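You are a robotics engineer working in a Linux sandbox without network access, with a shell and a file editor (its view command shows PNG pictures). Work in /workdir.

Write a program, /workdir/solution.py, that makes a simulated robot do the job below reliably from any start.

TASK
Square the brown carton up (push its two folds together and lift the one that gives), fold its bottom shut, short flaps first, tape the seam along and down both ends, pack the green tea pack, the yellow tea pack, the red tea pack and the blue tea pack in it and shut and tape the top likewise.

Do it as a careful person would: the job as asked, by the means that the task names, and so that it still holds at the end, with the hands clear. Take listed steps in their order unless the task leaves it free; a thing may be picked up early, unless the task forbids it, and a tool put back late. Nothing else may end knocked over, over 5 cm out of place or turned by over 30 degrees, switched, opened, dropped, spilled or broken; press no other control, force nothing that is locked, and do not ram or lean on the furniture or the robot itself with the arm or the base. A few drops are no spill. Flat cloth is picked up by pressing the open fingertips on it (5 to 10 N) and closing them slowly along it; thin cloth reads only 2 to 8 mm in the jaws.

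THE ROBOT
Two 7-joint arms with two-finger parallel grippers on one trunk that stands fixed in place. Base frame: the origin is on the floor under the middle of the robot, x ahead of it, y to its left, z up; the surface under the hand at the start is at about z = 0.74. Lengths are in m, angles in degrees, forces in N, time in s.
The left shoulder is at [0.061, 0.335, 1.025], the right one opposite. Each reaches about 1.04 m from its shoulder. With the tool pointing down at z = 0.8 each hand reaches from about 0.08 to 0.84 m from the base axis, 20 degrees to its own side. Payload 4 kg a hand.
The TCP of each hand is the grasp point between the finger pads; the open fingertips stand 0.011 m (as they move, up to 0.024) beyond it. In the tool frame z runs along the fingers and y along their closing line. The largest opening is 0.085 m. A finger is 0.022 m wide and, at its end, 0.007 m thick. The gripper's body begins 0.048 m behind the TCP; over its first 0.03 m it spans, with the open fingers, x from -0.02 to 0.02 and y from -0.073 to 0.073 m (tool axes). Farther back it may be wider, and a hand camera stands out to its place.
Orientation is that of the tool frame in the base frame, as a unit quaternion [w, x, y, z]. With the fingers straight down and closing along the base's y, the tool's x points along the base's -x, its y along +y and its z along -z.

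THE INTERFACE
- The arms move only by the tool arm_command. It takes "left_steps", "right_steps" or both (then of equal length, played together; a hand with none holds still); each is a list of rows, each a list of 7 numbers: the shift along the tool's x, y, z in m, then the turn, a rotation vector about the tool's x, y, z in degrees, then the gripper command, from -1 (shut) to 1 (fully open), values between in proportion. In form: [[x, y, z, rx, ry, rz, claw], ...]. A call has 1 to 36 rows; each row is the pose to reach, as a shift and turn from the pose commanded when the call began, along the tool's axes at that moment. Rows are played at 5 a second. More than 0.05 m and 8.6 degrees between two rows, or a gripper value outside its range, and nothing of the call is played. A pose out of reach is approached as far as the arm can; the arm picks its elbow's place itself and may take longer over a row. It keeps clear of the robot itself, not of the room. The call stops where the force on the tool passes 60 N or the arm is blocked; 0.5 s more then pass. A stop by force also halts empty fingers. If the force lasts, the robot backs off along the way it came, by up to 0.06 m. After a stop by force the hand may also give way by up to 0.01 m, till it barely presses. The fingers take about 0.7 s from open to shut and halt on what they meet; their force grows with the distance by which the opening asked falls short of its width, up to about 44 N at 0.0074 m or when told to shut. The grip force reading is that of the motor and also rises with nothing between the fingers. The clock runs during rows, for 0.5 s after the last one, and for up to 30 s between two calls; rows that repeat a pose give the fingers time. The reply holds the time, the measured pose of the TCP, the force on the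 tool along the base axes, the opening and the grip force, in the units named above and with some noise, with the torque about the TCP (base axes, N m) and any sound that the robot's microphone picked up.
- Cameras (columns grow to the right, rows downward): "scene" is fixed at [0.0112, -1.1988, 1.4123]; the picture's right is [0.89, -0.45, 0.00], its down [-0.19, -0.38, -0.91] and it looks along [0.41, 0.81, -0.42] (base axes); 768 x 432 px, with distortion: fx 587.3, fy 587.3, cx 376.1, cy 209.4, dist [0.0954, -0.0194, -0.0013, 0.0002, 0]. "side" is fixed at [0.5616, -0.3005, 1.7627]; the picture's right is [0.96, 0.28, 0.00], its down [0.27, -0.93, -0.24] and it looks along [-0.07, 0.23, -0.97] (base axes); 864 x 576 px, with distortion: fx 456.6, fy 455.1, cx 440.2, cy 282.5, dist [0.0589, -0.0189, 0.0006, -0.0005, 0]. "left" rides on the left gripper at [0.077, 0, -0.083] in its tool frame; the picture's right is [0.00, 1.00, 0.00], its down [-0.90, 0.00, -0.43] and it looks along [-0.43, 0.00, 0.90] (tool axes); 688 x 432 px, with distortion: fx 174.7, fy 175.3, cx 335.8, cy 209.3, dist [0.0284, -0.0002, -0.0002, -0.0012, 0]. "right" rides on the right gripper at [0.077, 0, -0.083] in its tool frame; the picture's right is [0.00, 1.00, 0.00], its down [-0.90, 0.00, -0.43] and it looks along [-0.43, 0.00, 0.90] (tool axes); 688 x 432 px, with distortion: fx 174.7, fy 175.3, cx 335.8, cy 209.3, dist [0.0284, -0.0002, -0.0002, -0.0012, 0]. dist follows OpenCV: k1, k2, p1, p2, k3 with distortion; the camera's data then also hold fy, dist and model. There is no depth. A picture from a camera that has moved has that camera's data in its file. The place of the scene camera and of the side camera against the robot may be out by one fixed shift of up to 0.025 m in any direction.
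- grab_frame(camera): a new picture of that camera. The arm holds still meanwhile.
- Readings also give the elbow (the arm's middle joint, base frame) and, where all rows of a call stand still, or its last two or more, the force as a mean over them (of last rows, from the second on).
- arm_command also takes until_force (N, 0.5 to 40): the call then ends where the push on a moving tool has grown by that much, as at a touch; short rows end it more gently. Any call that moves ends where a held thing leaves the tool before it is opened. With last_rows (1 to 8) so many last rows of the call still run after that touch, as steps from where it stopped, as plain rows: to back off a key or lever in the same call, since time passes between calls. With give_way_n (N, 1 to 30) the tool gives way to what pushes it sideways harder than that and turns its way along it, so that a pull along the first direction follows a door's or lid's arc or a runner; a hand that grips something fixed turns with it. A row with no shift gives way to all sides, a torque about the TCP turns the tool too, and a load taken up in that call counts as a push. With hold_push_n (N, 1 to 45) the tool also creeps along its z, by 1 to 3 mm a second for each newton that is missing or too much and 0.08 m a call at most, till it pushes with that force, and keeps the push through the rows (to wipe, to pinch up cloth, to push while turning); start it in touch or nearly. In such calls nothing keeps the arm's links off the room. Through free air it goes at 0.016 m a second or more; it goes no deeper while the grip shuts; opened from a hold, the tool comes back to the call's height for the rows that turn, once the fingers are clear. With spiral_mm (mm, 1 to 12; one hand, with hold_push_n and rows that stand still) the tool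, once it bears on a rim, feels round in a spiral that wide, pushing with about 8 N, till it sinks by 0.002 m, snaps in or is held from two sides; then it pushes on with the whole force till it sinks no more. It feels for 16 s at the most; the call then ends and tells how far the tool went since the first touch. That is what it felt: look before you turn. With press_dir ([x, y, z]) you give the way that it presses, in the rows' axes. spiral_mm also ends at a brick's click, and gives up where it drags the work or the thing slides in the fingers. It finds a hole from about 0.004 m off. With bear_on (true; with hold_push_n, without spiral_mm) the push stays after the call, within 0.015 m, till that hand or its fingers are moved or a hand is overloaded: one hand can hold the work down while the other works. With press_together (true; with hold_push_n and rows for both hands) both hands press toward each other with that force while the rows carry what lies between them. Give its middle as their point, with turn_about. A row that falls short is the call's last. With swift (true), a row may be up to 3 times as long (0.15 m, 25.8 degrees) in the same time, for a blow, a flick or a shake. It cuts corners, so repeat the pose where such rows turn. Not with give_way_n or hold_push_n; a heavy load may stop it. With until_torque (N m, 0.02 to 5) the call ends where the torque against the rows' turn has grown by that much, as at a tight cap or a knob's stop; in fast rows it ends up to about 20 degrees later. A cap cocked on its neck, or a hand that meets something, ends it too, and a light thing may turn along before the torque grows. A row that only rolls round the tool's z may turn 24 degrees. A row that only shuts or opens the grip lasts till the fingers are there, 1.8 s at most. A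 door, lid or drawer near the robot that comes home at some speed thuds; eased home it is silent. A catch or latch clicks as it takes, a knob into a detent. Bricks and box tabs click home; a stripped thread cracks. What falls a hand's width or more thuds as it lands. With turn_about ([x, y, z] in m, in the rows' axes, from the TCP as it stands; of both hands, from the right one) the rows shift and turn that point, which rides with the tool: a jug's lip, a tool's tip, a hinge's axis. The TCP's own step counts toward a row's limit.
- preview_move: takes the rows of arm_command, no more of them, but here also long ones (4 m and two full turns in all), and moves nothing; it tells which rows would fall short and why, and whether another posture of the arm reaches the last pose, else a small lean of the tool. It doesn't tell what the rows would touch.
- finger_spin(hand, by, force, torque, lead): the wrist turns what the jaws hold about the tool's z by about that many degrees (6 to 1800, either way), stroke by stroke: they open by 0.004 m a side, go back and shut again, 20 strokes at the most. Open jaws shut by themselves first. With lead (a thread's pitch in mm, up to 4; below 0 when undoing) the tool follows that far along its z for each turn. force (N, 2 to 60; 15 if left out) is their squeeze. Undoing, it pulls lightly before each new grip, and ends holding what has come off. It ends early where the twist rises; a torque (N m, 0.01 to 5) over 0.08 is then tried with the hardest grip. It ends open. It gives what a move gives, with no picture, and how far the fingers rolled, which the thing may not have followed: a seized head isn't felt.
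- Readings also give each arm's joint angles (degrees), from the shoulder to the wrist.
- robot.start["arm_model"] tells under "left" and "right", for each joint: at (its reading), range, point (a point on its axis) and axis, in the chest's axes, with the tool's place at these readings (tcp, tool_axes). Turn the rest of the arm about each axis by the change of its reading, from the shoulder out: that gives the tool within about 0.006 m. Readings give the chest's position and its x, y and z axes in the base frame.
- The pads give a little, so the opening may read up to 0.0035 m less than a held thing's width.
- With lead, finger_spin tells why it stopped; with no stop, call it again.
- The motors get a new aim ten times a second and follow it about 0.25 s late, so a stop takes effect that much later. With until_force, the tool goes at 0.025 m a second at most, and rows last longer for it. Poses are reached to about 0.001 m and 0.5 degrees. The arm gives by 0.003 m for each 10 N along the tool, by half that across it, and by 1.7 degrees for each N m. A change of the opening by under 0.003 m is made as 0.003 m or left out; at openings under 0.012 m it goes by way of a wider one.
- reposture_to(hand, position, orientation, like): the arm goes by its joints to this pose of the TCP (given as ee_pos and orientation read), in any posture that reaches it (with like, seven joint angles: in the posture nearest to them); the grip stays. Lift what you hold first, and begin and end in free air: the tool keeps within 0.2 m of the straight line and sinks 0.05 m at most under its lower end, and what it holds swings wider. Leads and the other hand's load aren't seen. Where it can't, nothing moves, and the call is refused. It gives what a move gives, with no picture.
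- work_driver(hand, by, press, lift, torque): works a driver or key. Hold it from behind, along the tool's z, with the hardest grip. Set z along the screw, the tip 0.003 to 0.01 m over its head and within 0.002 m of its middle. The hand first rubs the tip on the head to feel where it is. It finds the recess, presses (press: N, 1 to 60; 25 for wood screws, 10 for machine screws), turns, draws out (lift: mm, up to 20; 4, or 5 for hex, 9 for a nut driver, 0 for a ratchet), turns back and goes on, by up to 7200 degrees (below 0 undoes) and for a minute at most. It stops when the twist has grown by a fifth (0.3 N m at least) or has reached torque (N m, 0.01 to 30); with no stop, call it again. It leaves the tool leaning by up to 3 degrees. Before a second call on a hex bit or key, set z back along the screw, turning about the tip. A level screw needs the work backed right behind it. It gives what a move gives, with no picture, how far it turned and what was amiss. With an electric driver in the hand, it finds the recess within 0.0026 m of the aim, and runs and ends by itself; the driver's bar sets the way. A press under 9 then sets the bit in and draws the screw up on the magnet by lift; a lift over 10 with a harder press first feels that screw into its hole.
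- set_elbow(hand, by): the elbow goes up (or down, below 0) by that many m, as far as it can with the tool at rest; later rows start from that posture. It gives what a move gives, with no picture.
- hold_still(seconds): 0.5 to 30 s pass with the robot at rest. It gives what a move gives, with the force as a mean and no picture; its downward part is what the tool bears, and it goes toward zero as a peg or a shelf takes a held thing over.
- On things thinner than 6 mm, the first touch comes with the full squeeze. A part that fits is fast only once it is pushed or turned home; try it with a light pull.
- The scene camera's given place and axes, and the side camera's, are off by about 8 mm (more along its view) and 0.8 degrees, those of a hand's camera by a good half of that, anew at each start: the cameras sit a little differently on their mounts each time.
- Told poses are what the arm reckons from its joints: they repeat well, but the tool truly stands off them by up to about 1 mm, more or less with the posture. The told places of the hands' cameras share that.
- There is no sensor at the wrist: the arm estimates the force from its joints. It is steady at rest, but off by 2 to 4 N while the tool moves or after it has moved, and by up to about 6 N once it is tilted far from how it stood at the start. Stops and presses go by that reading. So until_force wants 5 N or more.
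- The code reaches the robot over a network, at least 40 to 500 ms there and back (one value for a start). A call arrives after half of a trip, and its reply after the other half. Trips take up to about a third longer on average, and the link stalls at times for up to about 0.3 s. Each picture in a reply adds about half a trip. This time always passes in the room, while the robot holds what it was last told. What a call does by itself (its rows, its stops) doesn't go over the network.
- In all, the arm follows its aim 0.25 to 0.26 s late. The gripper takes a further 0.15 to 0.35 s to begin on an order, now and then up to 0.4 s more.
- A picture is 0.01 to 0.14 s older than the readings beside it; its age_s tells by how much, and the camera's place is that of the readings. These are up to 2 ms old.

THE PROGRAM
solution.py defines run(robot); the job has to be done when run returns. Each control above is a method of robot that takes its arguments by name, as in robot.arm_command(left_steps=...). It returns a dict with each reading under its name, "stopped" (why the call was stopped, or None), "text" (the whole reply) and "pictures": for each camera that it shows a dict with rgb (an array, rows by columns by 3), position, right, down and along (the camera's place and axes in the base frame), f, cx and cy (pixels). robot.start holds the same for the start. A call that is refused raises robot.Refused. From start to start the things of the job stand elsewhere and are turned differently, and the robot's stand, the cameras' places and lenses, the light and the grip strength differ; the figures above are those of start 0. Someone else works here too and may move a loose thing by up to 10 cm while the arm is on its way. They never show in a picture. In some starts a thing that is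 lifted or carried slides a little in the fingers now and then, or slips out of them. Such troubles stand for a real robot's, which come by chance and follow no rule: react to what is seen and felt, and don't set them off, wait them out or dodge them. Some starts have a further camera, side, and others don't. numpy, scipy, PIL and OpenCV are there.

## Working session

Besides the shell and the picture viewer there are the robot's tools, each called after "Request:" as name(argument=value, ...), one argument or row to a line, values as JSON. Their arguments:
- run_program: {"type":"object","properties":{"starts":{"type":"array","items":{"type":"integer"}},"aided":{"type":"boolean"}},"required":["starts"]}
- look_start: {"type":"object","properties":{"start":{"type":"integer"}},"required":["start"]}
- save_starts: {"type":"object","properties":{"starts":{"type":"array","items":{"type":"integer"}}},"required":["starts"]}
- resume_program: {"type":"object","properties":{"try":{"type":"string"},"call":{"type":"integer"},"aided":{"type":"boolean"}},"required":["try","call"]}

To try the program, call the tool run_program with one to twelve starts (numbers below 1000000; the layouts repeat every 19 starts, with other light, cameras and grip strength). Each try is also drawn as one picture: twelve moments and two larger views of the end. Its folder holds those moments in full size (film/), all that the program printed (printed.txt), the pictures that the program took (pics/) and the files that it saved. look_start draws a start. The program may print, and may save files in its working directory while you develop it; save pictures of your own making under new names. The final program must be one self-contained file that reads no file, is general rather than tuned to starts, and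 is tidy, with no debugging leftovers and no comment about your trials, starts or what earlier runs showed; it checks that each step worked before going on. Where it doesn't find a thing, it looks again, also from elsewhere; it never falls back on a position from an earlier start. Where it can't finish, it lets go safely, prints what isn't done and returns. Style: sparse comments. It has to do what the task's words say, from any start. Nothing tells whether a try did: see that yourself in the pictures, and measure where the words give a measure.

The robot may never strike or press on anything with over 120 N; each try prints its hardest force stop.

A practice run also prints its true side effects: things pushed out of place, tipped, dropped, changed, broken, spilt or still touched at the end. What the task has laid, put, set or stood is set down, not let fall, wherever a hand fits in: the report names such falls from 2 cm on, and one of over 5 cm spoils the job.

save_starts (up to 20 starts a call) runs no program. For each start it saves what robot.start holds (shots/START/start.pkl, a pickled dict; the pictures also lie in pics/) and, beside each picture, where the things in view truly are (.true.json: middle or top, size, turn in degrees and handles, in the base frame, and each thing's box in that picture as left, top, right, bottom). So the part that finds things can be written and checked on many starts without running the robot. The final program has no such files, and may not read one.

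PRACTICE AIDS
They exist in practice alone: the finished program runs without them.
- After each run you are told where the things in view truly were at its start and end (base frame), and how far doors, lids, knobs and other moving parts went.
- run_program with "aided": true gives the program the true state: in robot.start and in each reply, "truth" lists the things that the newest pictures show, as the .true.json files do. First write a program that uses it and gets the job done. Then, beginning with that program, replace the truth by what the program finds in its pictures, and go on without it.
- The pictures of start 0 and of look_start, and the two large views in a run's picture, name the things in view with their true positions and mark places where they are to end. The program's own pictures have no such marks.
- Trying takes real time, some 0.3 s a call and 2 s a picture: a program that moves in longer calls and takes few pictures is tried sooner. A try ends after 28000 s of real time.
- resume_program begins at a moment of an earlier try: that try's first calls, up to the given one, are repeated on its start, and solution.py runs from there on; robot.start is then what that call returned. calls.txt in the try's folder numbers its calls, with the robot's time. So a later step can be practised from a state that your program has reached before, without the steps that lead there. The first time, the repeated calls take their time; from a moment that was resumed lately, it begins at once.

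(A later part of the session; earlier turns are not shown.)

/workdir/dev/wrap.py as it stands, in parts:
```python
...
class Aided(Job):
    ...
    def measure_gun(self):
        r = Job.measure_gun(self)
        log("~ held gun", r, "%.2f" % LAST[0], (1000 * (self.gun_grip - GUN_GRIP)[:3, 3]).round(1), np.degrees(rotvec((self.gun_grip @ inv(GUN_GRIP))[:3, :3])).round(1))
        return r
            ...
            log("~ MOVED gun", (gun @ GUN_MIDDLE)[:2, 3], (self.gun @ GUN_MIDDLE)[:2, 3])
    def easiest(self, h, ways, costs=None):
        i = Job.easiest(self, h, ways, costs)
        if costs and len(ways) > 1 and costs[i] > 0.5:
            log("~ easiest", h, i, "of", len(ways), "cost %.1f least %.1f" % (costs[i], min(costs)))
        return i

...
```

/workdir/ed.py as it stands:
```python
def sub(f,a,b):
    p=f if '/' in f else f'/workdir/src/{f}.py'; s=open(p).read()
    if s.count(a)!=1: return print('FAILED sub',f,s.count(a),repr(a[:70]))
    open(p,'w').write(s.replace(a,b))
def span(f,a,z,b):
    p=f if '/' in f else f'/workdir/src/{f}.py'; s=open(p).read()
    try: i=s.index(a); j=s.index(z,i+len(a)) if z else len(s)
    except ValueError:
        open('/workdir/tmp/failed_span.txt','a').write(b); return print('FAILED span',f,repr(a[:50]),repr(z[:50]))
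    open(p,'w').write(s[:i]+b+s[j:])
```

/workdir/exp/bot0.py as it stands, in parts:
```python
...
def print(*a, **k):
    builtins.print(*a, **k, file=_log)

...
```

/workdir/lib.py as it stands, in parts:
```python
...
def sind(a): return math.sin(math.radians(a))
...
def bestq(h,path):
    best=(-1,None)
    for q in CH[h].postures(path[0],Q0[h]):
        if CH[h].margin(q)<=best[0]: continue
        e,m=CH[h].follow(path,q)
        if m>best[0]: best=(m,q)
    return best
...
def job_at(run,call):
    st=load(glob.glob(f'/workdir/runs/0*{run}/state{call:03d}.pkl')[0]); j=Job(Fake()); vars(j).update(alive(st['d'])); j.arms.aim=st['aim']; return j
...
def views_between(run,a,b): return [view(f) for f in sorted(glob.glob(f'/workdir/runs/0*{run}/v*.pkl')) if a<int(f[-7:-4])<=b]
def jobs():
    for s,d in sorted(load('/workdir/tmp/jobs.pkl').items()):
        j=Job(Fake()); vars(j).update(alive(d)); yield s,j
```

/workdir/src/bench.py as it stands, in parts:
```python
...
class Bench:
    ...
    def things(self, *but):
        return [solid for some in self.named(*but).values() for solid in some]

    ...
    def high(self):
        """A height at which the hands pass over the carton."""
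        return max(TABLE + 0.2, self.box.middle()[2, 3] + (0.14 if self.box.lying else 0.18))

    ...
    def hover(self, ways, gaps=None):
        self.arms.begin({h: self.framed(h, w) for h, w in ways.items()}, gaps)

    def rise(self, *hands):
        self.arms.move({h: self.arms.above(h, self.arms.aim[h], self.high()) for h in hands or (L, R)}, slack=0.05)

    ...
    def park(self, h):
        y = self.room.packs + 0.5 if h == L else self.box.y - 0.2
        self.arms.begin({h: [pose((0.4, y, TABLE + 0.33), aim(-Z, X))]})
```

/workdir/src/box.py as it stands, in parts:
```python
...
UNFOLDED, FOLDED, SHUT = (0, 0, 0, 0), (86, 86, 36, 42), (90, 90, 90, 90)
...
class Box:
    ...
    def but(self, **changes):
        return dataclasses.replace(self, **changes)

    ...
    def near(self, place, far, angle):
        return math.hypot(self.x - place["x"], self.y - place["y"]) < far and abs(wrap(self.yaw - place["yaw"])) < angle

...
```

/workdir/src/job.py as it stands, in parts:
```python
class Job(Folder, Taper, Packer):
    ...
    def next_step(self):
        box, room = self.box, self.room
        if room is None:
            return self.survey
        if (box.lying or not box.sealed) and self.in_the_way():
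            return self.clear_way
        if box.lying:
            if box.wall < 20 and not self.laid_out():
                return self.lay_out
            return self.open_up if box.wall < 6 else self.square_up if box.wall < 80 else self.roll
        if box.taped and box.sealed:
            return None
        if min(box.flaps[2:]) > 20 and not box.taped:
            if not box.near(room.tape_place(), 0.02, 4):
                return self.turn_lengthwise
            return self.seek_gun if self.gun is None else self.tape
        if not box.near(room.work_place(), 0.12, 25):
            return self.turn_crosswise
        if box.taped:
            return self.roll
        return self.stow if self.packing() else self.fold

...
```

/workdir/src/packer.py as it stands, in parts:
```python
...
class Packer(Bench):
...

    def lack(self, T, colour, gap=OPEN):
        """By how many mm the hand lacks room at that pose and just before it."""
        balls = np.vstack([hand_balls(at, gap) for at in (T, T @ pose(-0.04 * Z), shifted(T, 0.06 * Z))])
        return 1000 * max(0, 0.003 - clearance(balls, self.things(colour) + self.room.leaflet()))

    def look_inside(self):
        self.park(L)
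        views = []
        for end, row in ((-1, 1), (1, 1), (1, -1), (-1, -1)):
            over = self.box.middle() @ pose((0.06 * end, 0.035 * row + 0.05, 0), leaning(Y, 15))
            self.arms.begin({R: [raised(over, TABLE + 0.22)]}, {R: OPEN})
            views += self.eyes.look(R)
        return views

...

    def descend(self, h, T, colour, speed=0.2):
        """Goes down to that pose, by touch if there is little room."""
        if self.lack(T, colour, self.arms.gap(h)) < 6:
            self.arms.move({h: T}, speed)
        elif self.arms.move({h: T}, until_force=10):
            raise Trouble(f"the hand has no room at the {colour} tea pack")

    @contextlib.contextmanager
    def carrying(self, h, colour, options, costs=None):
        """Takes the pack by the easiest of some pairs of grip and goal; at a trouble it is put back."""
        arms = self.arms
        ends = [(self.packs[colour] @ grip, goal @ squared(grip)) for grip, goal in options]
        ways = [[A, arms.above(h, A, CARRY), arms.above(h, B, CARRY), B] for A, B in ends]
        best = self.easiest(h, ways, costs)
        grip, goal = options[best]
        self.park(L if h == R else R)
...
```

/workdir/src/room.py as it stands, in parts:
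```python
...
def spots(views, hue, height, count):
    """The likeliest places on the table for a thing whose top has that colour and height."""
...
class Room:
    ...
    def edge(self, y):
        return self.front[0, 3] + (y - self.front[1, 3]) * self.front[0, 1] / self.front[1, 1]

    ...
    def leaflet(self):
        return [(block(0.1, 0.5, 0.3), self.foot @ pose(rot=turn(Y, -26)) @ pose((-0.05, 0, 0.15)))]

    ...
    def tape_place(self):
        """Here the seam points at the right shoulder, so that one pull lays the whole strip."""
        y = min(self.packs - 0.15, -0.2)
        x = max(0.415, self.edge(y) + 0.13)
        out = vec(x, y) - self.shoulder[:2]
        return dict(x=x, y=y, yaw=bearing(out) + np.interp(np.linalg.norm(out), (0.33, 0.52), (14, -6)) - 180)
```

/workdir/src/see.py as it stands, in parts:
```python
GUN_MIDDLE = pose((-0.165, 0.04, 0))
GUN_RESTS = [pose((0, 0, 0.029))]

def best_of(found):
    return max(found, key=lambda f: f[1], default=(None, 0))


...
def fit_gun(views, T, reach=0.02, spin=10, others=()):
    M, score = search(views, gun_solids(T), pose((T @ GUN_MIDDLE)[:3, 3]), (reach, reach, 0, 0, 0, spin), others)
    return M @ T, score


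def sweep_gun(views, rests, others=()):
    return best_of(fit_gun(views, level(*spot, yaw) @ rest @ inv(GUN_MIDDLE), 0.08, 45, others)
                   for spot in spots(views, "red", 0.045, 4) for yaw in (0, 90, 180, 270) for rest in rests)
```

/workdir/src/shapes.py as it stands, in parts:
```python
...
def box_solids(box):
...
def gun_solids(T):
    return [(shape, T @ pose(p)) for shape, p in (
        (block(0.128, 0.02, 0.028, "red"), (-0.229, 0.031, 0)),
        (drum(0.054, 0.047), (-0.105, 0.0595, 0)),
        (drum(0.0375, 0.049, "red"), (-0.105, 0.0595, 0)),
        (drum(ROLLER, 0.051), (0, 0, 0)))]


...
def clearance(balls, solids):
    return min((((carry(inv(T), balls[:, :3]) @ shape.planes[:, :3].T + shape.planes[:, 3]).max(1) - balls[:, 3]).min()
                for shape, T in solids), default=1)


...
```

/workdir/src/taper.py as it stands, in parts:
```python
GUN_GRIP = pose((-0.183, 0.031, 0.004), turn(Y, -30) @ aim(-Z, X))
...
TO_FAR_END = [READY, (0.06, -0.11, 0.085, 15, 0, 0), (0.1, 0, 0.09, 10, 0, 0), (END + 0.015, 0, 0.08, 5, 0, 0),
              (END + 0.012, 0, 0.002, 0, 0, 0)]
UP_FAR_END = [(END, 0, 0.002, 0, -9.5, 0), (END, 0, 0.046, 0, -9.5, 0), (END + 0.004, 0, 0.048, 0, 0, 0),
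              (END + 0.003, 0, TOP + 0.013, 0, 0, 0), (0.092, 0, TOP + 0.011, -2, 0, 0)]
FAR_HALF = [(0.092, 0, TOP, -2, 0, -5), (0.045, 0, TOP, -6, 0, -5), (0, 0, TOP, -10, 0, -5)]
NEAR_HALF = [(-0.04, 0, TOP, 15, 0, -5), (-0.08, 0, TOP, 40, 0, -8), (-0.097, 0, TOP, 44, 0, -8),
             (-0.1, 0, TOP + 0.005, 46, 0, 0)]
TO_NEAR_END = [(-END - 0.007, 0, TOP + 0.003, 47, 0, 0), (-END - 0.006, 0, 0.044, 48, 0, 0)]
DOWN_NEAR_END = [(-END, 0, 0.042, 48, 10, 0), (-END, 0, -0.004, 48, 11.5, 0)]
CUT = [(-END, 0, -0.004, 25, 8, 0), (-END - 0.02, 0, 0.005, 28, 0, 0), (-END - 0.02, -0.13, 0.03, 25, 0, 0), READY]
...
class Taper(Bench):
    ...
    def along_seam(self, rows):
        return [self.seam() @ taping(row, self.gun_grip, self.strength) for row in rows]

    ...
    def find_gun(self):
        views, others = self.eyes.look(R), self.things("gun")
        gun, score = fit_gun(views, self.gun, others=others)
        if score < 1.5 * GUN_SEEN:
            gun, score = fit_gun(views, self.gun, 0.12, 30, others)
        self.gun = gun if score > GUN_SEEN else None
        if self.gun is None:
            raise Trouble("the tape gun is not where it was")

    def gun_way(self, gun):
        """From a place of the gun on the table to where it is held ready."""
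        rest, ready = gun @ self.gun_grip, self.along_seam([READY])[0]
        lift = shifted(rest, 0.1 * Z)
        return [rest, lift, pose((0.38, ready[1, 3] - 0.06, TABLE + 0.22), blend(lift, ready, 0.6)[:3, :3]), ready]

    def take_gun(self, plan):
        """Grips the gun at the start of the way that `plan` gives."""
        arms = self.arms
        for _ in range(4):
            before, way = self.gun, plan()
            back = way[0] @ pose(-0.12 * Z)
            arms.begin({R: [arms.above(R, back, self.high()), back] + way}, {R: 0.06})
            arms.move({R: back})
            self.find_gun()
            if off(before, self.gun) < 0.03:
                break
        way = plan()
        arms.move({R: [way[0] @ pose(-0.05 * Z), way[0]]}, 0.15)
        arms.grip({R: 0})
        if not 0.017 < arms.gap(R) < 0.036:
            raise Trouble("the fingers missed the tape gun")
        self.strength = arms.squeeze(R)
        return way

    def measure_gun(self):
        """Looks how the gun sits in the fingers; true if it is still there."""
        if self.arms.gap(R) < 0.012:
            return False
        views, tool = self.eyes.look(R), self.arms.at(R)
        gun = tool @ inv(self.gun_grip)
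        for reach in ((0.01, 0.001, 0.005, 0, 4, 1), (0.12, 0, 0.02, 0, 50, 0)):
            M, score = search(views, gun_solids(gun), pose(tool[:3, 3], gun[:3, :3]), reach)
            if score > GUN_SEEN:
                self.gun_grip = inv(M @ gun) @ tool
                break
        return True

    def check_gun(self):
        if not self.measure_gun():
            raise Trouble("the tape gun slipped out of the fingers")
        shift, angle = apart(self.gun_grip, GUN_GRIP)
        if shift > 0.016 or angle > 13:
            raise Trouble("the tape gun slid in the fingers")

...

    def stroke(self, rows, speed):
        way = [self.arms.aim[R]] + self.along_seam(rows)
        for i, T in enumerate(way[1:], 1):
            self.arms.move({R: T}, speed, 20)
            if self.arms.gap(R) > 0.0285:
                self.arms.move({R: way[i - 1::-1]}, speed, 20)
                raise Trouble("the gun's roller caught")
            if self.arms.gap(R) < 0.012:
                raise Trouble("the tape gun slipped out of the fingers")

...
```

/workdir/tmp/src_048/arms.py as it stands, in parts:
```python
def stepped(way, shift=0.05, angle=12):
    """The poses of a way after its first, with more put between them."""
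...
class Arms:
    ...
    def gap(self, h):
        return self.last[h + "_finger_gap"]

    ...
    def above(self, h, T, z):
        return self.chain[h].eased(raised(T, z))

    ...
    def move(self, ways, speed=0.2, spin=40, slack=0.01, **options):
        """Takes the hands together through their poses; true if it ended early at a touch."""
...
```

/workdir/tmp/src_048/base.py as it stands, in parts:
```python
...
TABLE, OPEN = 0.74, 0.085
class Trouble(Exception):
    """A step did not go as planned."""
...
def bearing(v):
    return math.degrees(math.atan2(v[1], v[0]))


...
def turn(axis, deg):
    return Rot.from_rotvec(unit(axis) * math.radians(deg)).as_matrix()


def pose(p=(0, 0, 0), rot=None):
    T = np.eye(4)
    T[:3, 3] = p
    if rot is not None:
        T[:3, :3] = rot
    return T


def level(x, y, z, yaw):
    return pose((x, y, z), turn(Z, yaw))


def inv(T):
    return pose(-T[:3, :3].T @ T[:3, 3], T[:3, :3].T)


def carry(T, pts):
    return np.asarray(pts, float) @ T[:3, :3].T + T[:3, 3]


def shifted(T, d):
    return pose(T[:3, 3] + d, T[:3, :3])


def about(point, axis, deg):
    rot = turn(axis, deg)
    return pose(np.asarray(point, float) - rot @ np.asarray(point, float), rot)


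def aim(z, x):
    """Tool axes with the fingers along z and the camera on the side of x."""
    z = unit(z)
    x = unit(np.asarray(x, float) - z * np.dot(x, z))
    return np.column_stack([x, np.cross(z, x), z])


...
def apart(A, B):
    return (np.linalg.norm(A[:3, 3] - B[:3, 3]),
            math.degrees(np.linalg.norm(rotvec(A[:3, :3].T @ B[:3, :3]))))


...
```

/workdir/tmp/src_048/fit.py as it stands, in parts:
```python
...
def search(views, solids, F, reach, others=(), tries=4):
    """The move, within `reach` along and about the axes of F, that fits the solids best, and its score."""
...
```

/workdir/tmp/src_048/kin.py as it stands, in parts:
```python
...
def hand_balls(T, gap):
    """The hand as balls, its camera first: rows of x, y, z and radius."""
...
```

View /workdir/tmp/a.png

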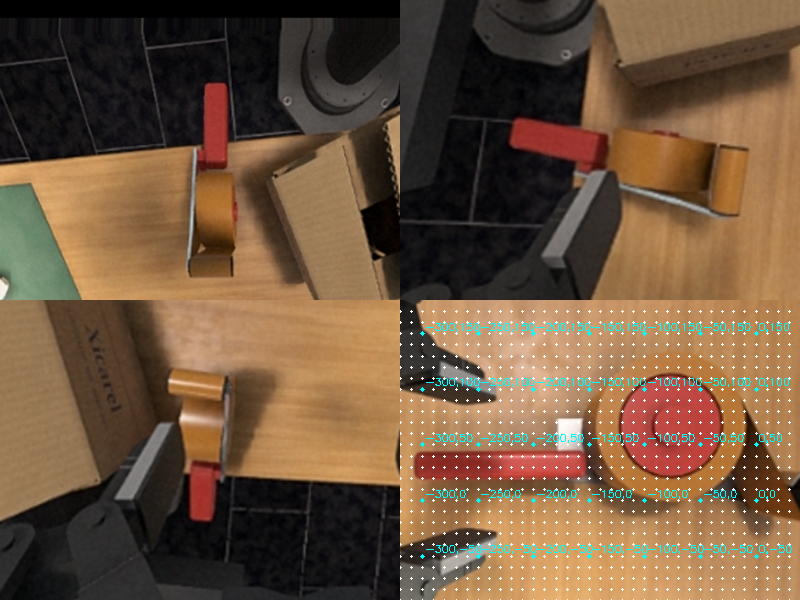

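```bash
cd /workdir
cat > tmp/e.py <<'E'
from ed import *
sub('see','GUN_RESTS = [pose((0, 0, 0.029))]','GUN_RESTS = [turn(Y, pitch) @ turn(X, roll) for roll, pitch in ((0, 0), (180, 0), (90, -7), (-90, -22))]')
span('see','''def sweep_gun(''',None,'''def gun_lying(x, y, yaw, rest):
    """The gun on the table, with its middle over that place; its side plate stands out beyond the roll."""
    T = level(x, y, 0, yaw) @ pose(rot=rest) @ inv(GUN_MIDDLE)
    hull = np.vstack([carry(P, shape.corners) for shape, P in gun_solids(np.eye(4))]) * (1, 1, 1.137)
    return shifted(T, (TABLE - carry(T, hull)[:, 2].min()) * Z)


def sweep_gun(views, rests, others=()):
    T, score = best_of(fit_gun(views, gun_lying(x, y, yaw, rest), 0.08, 45, others)
                       for x, y, _ in spots(views, "red", 0.04, 5) for yaw in (0, 90, 180, 270) for rest in rests)
    if score and len(rests) > 1:
        M, better = search(views, gun_solids(T), T @ GUN_MIDDLE, (0.004, 0.008, 0.008, 8, 5, 5), others)
        return (M @ T, better) if better > 1.15 * score else (T, score)
    return T, score
''')
span('packer','''    def lack(self''','''    def look_inside''','')
span('packer','''    def descend(self''','''    @contextlib''','')
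sub('bench','''    def easiest(''','''    def lack(self, T, name, gap=OPEN):
        """By how many mm the hand lacks room at that pose by the thing named, and just before it."""
        balls = np.vstack([hand_balls(at, gap) for at in (T, T @ pose(-0.04 * Z), shifted(T, 0.06 * Z))])
        return 1000 * max(0, 0.003 - clearance(balls, self.things(name) + self.room.leaflet()))

    def descend(self, h, T, name, speed=0.2):
        """Goes down to that pose, by touch if there is little room."""
        if self.lack(T, name, self.arms.gap(h)) < 6:
            self.arms.move({h: T}, speed)
        elif self.arms.move({h: T}, until_force=10):
            raise Trouble("the hand has no room")

    def easiest(''')
sub('taper','''        arms.move({R: [way[0] @ pose(-0.05 * Z), way[0]]}, 0.15)
''','''        for back in (0.05, 0):
            self.descend(R, way[0] @ pose(-back * Z), "gun", 0.15)
''')
sub('taper','''            arms.move({R: back})
''','''            self.descend(R, back, "gun")
''')
sub('taper','''pose(tool[:3, 3], gun[:3, :3]), reach)''','''pose(tool[:3, 3], aim(np.cross(gun[:3, 0], tool[:3, 1]), gun[:3, 0])), reach)''')
sub('taper','''        if not self.measure_gun():
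            self.gun = None
            return
        rest = self.gun @ self.gun_grip
''','''        self.release_gun()

    def release_gun(self):
        if not self.measure_gun():
            self.gun = None
            return
        arms, rest = self.arms, self.gun @ self.gun_grip
''')
sub('taper','''    def stroke(''','''    def gun_astray(self):
        shift, angle = apart(self.gun @ GUN_MIDDLE, self.room.gun @ GUN_MIDDLE)
        return shift > 0.03 or angle > 15 or self.gun[2, 2] < 0.995

    def right_gun(self):
        """Takes the gun back to its place. If it has fallen over, it is tipped a quarter turn toward its side plate."""
        def plan():
            rest = self.gun @ self.gun_grip
            return [rest, arms.above(R, rest, self.high())]

        arms, home = self.arms, self.room.gun @ GUN_MIDDLE
        roll = 90 * round(bearing(self.gun[2, 2::-1]) / 90)
        spot = GUN_GRIP[:3, 3] * (1, 1, 0) - 0.027 * bool(roll) * X
        tilts = list(itertools.product((0, 12, -12, 24, -24), (0, 15, -15)))
        grips = [pose(spot, turn(X, askew - roll) @ turn(Y, lean) @ GUN_GRIP[:3, :3]) for askew, lean in tilts]
        costs = [self.lack(self.gun @ grip, "gun", 0.06) + 0.2 * np.abs(tilt).sum() for grip, tilt in zip(grips, tilts)]
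        best = self.easiest(R, [[self.gun @ grip] for grip in grips], costs)
        self.park(L)
        self.gun_grip = grips[best]
        arms.move({R: self.take_gun(plan)}, 0.1)
        self.gun_grip = about(spot, X, -tilts[best][0]) @ grips[best]
        yaws, rest = range(-180, 180, 30), turn(X, roll / 3 if abs(roll) < 180 else -105)
        goals = [gun_lying(*home[:2, 3], bearing(home[:, 0]) + yaw, rest) for yaw in yaws]
        costs = [self.lack(G @ self.gun_grip, "gun", 0.06) + 0.03 * abs(yaw) + 8 * abs(sind(yaw)) for G, yaw in zip(goals, yaws)]
        self.gun = goals[self.easiest(R, [[G @ self.gun_grip] for G in goals], costs)]
        self.hover({R: [self.gun @ self.gun_grip]})
        self.release_gun()
        self.gun = None
        self.rise(R)

    def stroke(''')
sub('job','''        if box.lying:
            if box.wall < 20''','''        if self.gun is None:
            return self.seek_gun
        if self.gun_astray():
            return self.right_gun
        if box.lying:
            if box.wall < 20''')
sub('job','''            if not box.near(room.tape_place(), 0.02, 4):
                return self.turn_lengthwise
            return self.seek_gun if self.gun is None else self.tape
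''','''            return self.tape if box.near(room.tape_place(), 0.02, 4) else self.turn_lengthwise
''')
E
./py tmp/e.py; sed -n 62,140p src/kin.py | grep -A14 -E "def eased|def swing"; cat > tmp/t2.py <<'E'
from lib import *
import time
j=job_at('55_start37',125); t=time.time()
for vs in (views_between('55_start37',148,170),views_between('55_start37',112,125)):
    T,s=sweep_gun(vs,GUN_RESTS,j.things('gun')); print(T.round(3)[:3],s,time.time()-t, carry(T,(-.141,.05,0)))
for s,j in list(jobs())[::2]:
    j.box=j.box.but(**j.room.tape_place(),lying=False,wall=90,flaps=SHUT); out=[]
    strip=j.along_seam(TO_FAR_END + UP_FAR_END + FAR_HALF + NEAR_HALF + TO_NEAR_END + DOWN_NEAR_END + CUT)
    for x in (.38,.43,.47):
        w=j.gun_way(j.gun); w[2][0,3]=x; way=w+strip+w[::-1]
        pts=np.vstack([carry(P,sh.corners) for T in stepped(w) for sh,P in gun_solids(T@inv(GUN_GRIP))]); pts=np.c_[pts,0*pts[:,0]]
        out.append('%.0f %.0f %.0f'%(bestq(R,way[:1]+stepped(way))[0],1000*clearance(pts,j.room.leaflet()),1000*clearance(pts,box_solids(j.box))))
    print(s,'edge %.2f'%j.room.edge(-.4),w[0][:2,3].round(2),w[3][:2,3].round(2),out)
E
./py tmp/t2.py
```

```text
    def eased(self, T):
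        """T with the hand leant toward the shoulder as far as an easy reach needs."""
        shoulder = self.points[1]
        upper, fore = (np.linalg.norm(self.points[i + 2] - self.points[i]) for i in (1, 3))
        for _ in range(10):
            out = T[:3, 3] - 0.31 * T[:3, 2] - shoulder
            far = np.linalg.norm(out)
            bend = math.degrees(math.acos(np.clip((far ** 2 + fore ** 2 - upper ** 2) / (2 * far * fore), -1, 1)))
            if far < 0.7 and unit(turn(np.cross(Z, out), bend) @ out) @ T[:3, 2] > cosd(103):
                break
            T = pose(T[:3, 3], turn(np.cross(T[:3, 2], T[:3, 3] - shoulder), 5) @ T[:3, :3])
        return T

    def postures(self, T, q):
        """Joint sets that reach T, with the elbow swung round and the wrist both ways."""
--
def swing(A, B, extra=0):
    """Poses from A to B; the roll about the fingers takes that many more full turns."""
    tip = np.cross(A[:3, 2], B[:3, 2])
    lean = math.atan2(np.linalg.norm(tip), A[:3, 2] @ B[:3, 2])
    tip = tip / (np.linalg.norm(tip) + 1e-12) * lean
    rest = (Rot.from_rotvec(tip).as_matrix() @ A[:3, :3]).T @ B[:3, :3]
    roll = math.degrees(math.atan2(rest[1, 0], rest[0, 0])) + 360 * extra
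    n = max(1, math.ceil(math.hypot(roll, math.degrees(lean)) / 8.4), math.ceil(apart(A, B)[0] / 0.048))
    return [pose(A[:3, 3] * (1 - t) + B[:3, 3] * t,
                 Rot.from_rotvec(tip * t).as_matrix() @ A[:3, :3] @ turn(Z, roll * t))
            for t in np.arange(1, n + 1) / n]
[[ 0.824  0.566  0.003  0.479]
 [ 0.002 -0.007  1.    -0.379]
 [ 0.566 -0.824 -0.007  0.904]] 0.2622544634423806 9.644243955612183 [ 0.3913 -0.3793  0.7826]
[[ 0.985 -0.174  0.     0.649]
 [ 0.174  0.985  0.    -0.496]
 [ 0.     0.     1.     0.769]] 0.5211573199984605 22.166218519210815 [ 0.5019 -0.4717  0.769 ]
1 edge 0.37 [ 0.65 -0.57] [ 0.51 -0.35] ['11 99 31', '11 99 31', '11 99 31']
3 edge 0.33 [ 0.5  -0.47] [ 0.48 -0.33] ['14 120 30', '14 120 31', '14 120 31']
5 edge 0.38 [ 0.55 -0.42] [ 0.52 -0.33] ['9 136 31', '9 136 31', '9 136 31']
7 edge 0.23 [ 0.41 -0.53] [ 0.46 -0.33] ['13 78 31', '13 78 31', '13 78 31']
9 edge 0.38 [ 0.65 -0.51] [ 0.52 -0.33] ['10 104 31', '10 104 31', '10 104 31']
13 edge 0.28 [ 0.51 -0.49] [ 0.46 -0.33] ['16 60 31', '16 60 31', '16 60 31']
15 edge 0.22 [ 0.4  -0.66] [ 0.46 -0.35] ['16 55 31', '16 35 31', '16 19 31']
```

```bash
cd /workdir; wc -l src/*; cat mk; cat src/base.py src/job.py
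```

```text
  148 src/arms.py
  109 src/base.py
  135 src/bench.py
   64 src/box.py
   71 src/cam.py
   64 src/eyes.py
   81 src/fit.py
  226 src/folder.py
   95 src/job.py
  133 src/kin.py
  268 src/packer.py
   66 src/room.py
  154 src/see.py
   93 src/shapes.py
  221 src/taper.py
 1928 total
#!/usr/bin/env python3
"""./mk [last=N] [until=expr] [troubles=N] [run=44_start9 call=N] [probe=file]   or   ./mk final"""
import sys,glob,base64,pickle,py_compile,os
os.chdir('/workdir')
parts='base kin arms box cam shapes fit eyes room see bench folder taper packer job'.split()
src=''.join(open(f'src/{p}.py').read() for p in parts)
if sys.argv[1:]!=['final']:
    dev={k:(v if k in('run','until','probe') else eval(v)) for k,v in (a.split('=',1) for a in sys.argv[1:])}
    if 'run' in dev:
        d=glob.glob(f"runs/0*{dev['run']}")[0]
        dev['state']=base64.b64encode(open(f"{d}/state{dev['call']:03d}.pkl",'rb').read()).decode(); print('resume',d,'call',dev['call'])
    if dev.get('probe'): src+=open(f"dev/{dev['probe']}.py").read()
    src+=open('dev/wrap.py').read()+f'\nDEV = {dev!r}\n'
open('solution.py','w').write(src); py_compile.compile('solution.py',doraise=True)
import collections
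import contextlib
import dataclasses
import functools
import itertools
import math
import re

import cv2
import numpy as np
from scipy import ndimage, optimize
from scipy.spatial.transform import Rotation as Rot

L, R = "left", "right"
X, Y, Z = np.eye(3)
SIDES = ((L, -1), (R, 1))
TABLE, OPEN = 0.74, 0.085


class Trouble(Exception):
    """A step did not go as planned."""


def vec(*a):
    return np.array(a, float)


def sind(deg):
    return math.sin(math.radians(deg))


def cosd(deg):
    return math.cos(math.radians(deg))


def wrap(deg, period=360):
    return (deg + period / 2) % period - period / 2


def bearing(v):
    return math.degrees(math.atan2(v[1], v[0]))


def unit(v):
    return np.asarray(v, float) / np.linalg.norm(v)


def turn(axis, deg):
    return Rot.from_rotvec(unit(axis) * math.radians(deg)).as_matrix()


def pose(p=(0, 0, 0), rot=None):
    T = np.eye(4)
    T[:3, 3] = p
    if rot is not None:
        T[:3, :3] = rot
    return T


def level(x, y, z, yaw):
    return pose((x, y, z), turn(Z, yaw))


def inv(T):
    return pose(-T[:3, :3].T @ T[:3, 3], T[:3, :3].T)


def carry(T, pts):
    return np.asarray(pts, float) @ T[:3, :3].T + T[:3, 3]


def shifted(T, d):
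    return pose(T[:3, 3] + d, T[:3, :3])


def about(point, axis, deg):
    rot = turn(axis, deg)
    return pose(np.asarray(point, float) - rot @ np.asarray(point, float), rot)


def aim(z, x):
    """Tool axes with the fingers along z and the camera on the side of x."""
    z = unit(z)
    x = unit(np.asarray(x, float) - z * np.dot(x, z))
    return np.column_stack([x, np.cross(z, x), z])


def tool_at(point, rot, local):
    """The pose with these axes that puts its own point `local` on `point`."""
    return pose(np.asarray(point, float) - rot @ np.asarray(local, float), rot)


def rotvec(rot):
    return Rot.from_matrix(rot).as_rotvec()


def apart(A, B):
    return (np.linalg.norm(A[:3, 3] - B[:3, 3]),
            math.degrees(np.linalg.norm(rotvec(A[:3, :3].T @ B[:3, :3]))))


def off(A, B):
    """How far two poses lie apart, with a degree counted as 2 mm."""
    return np.dot(apart(A, B), (1, 0.002))


def blend(A, B, t):
    rot = A[:3, :3] @ Rot.from_rotvec(t * rotvec(A[:3, :3].T @ B[:3, :3])).as_matrix()
    return pose(A[:3, 3] * (1 - t) + B[:3, 3] * t, rot)


class Job(Folder, Taper, Packer):
    def survey(self):
        views = self.look_around(OUTLOOKS, -0.04 * self.tries)
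        self.eyes.calibrate(views)
        self.box, score = sweep_box(views, self.earlier, 0.28, 45)
        missing = ["the carton"] * bool(score < BOX_SEEN)
        for colour in COLOURS:
            self.packs[colour], score = sweep_pack(views, colour, RESTS[:1])
            missing += [f"the {colour} tea pack"] * bool(score < PACK_SEEN)
        gun, score = sweep_gun(views, GUN_RESTS[:1])
        missing += ["the tape gun"] * bool(score < GUN_SEEN)
        if missing:
            raise Trouble("not to be seen: " + ", ".join(missing))
        self.gun, self.earlier = gun, self.box
        self.room = Room(views, self.packs.values(), gun, self.arms.chain[R].points[1])

    def in_the_way(self):
        rooms = self.room_to_open(**self.flat_place()) if self.box.wall < 6 else {}
        return [c for c in COLOURS
                if c not in self.packs or self.packs[c][1, 3] < self.room.packs + 0.025 or rooms.get(c, 1) < 0.003]

    def clear_way(self):
        colour = self.in_the_way()[0]
        if colour not in self.packs:
            return self.seek_pack(colour)
        beside = self.flat_place()["y"] + 0.275 if self.box.wall < 6 else -1
        self.bring(L, colour, max(self.room.packs + 0.06, beside))

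    def next_step(self):
        box, room = self.box, self.room
        if room is None:
            return self.survey
        if (box.lying or not box.sealed) and self.in_the_way():
            return self.clear_way
        if self.gun is None:
            return self.seek_gun
        if self.gun_astray():
            return self.right_gun
        if box.lying:
            if box.wall < 20 and not self.laid_out():
                return self.lay_out
            return self.open_up if box.wall < 6 else self.square_up if box.wall < 80 else self.roll
        if box.taped and box.sealed:
            return None
        if min(box.flaps[2:]) > 20 and not box.taped:
            return self.tape if box.near(room.tape_place(), 0.02, 4) else self.turn_lengthwise
        if not box.near(room.work_place(), 0.12, 25):
            return self.turn_crosswise
        if box.taped:
            return self.roll
        return self.stow if self.packing() else self.fold

    def let_go(self):
        """Opens what is shut and draws both hands back and up."""
        arms = self.arms
        with contextlib.suppress(Trouble):
            arms.grip({h: min(OPEN, max(arms.opening[h], arms.gap(h) + 0.02)) for h in (L, R)})
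            arms.move({h: T @ pose(-0.05 * Z * (T[2, 3] < self.high() - 0.01)) for h, T in arms.aim.items()}, 0.08)
        with contextlib.suppress(Trouble):
            self.rise()

    def undone(self):
        box = self.box
        folded = min(box.flaps[2:]) > 20
        done = {"squaring the carton": box.wall > 80, "folding its bottom": box.sealed or folded,
                "taping its bottom": box.sealed or box.taped}
        done |= {f"packing the {colour} tea pack": colour in self.stowed for colour in COLOURS}
        done |= {"folding its top": box.sealed and folded, "taping its top": box.sealed and box.taped}
        return [name for name in done if not done[name]]

    def attempt(self, step):
        try:
            step()
        except (Trouble, self.arms.robot.Refused) as trouble:
            print(f"{step.__name__}: {trouble}")
            self.let_go()

    def work(self):
        counts = collections.Counter()
        while step := self.next_step():
            stage = step, len(self.undone())
            self.tries = counts[stage]
            if self.tries >= (14 if step in (self.stow, self.clear_way) else 5):
                break
            counts[stage] += 1
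            self.attempt(step)


def run(robot):
    job = Job(robot)
    job.work()
    job.let_go()
    print("Not done: " + ", ".join(job.undone()) if job.undone() else "The carton is packed and taped.")
```

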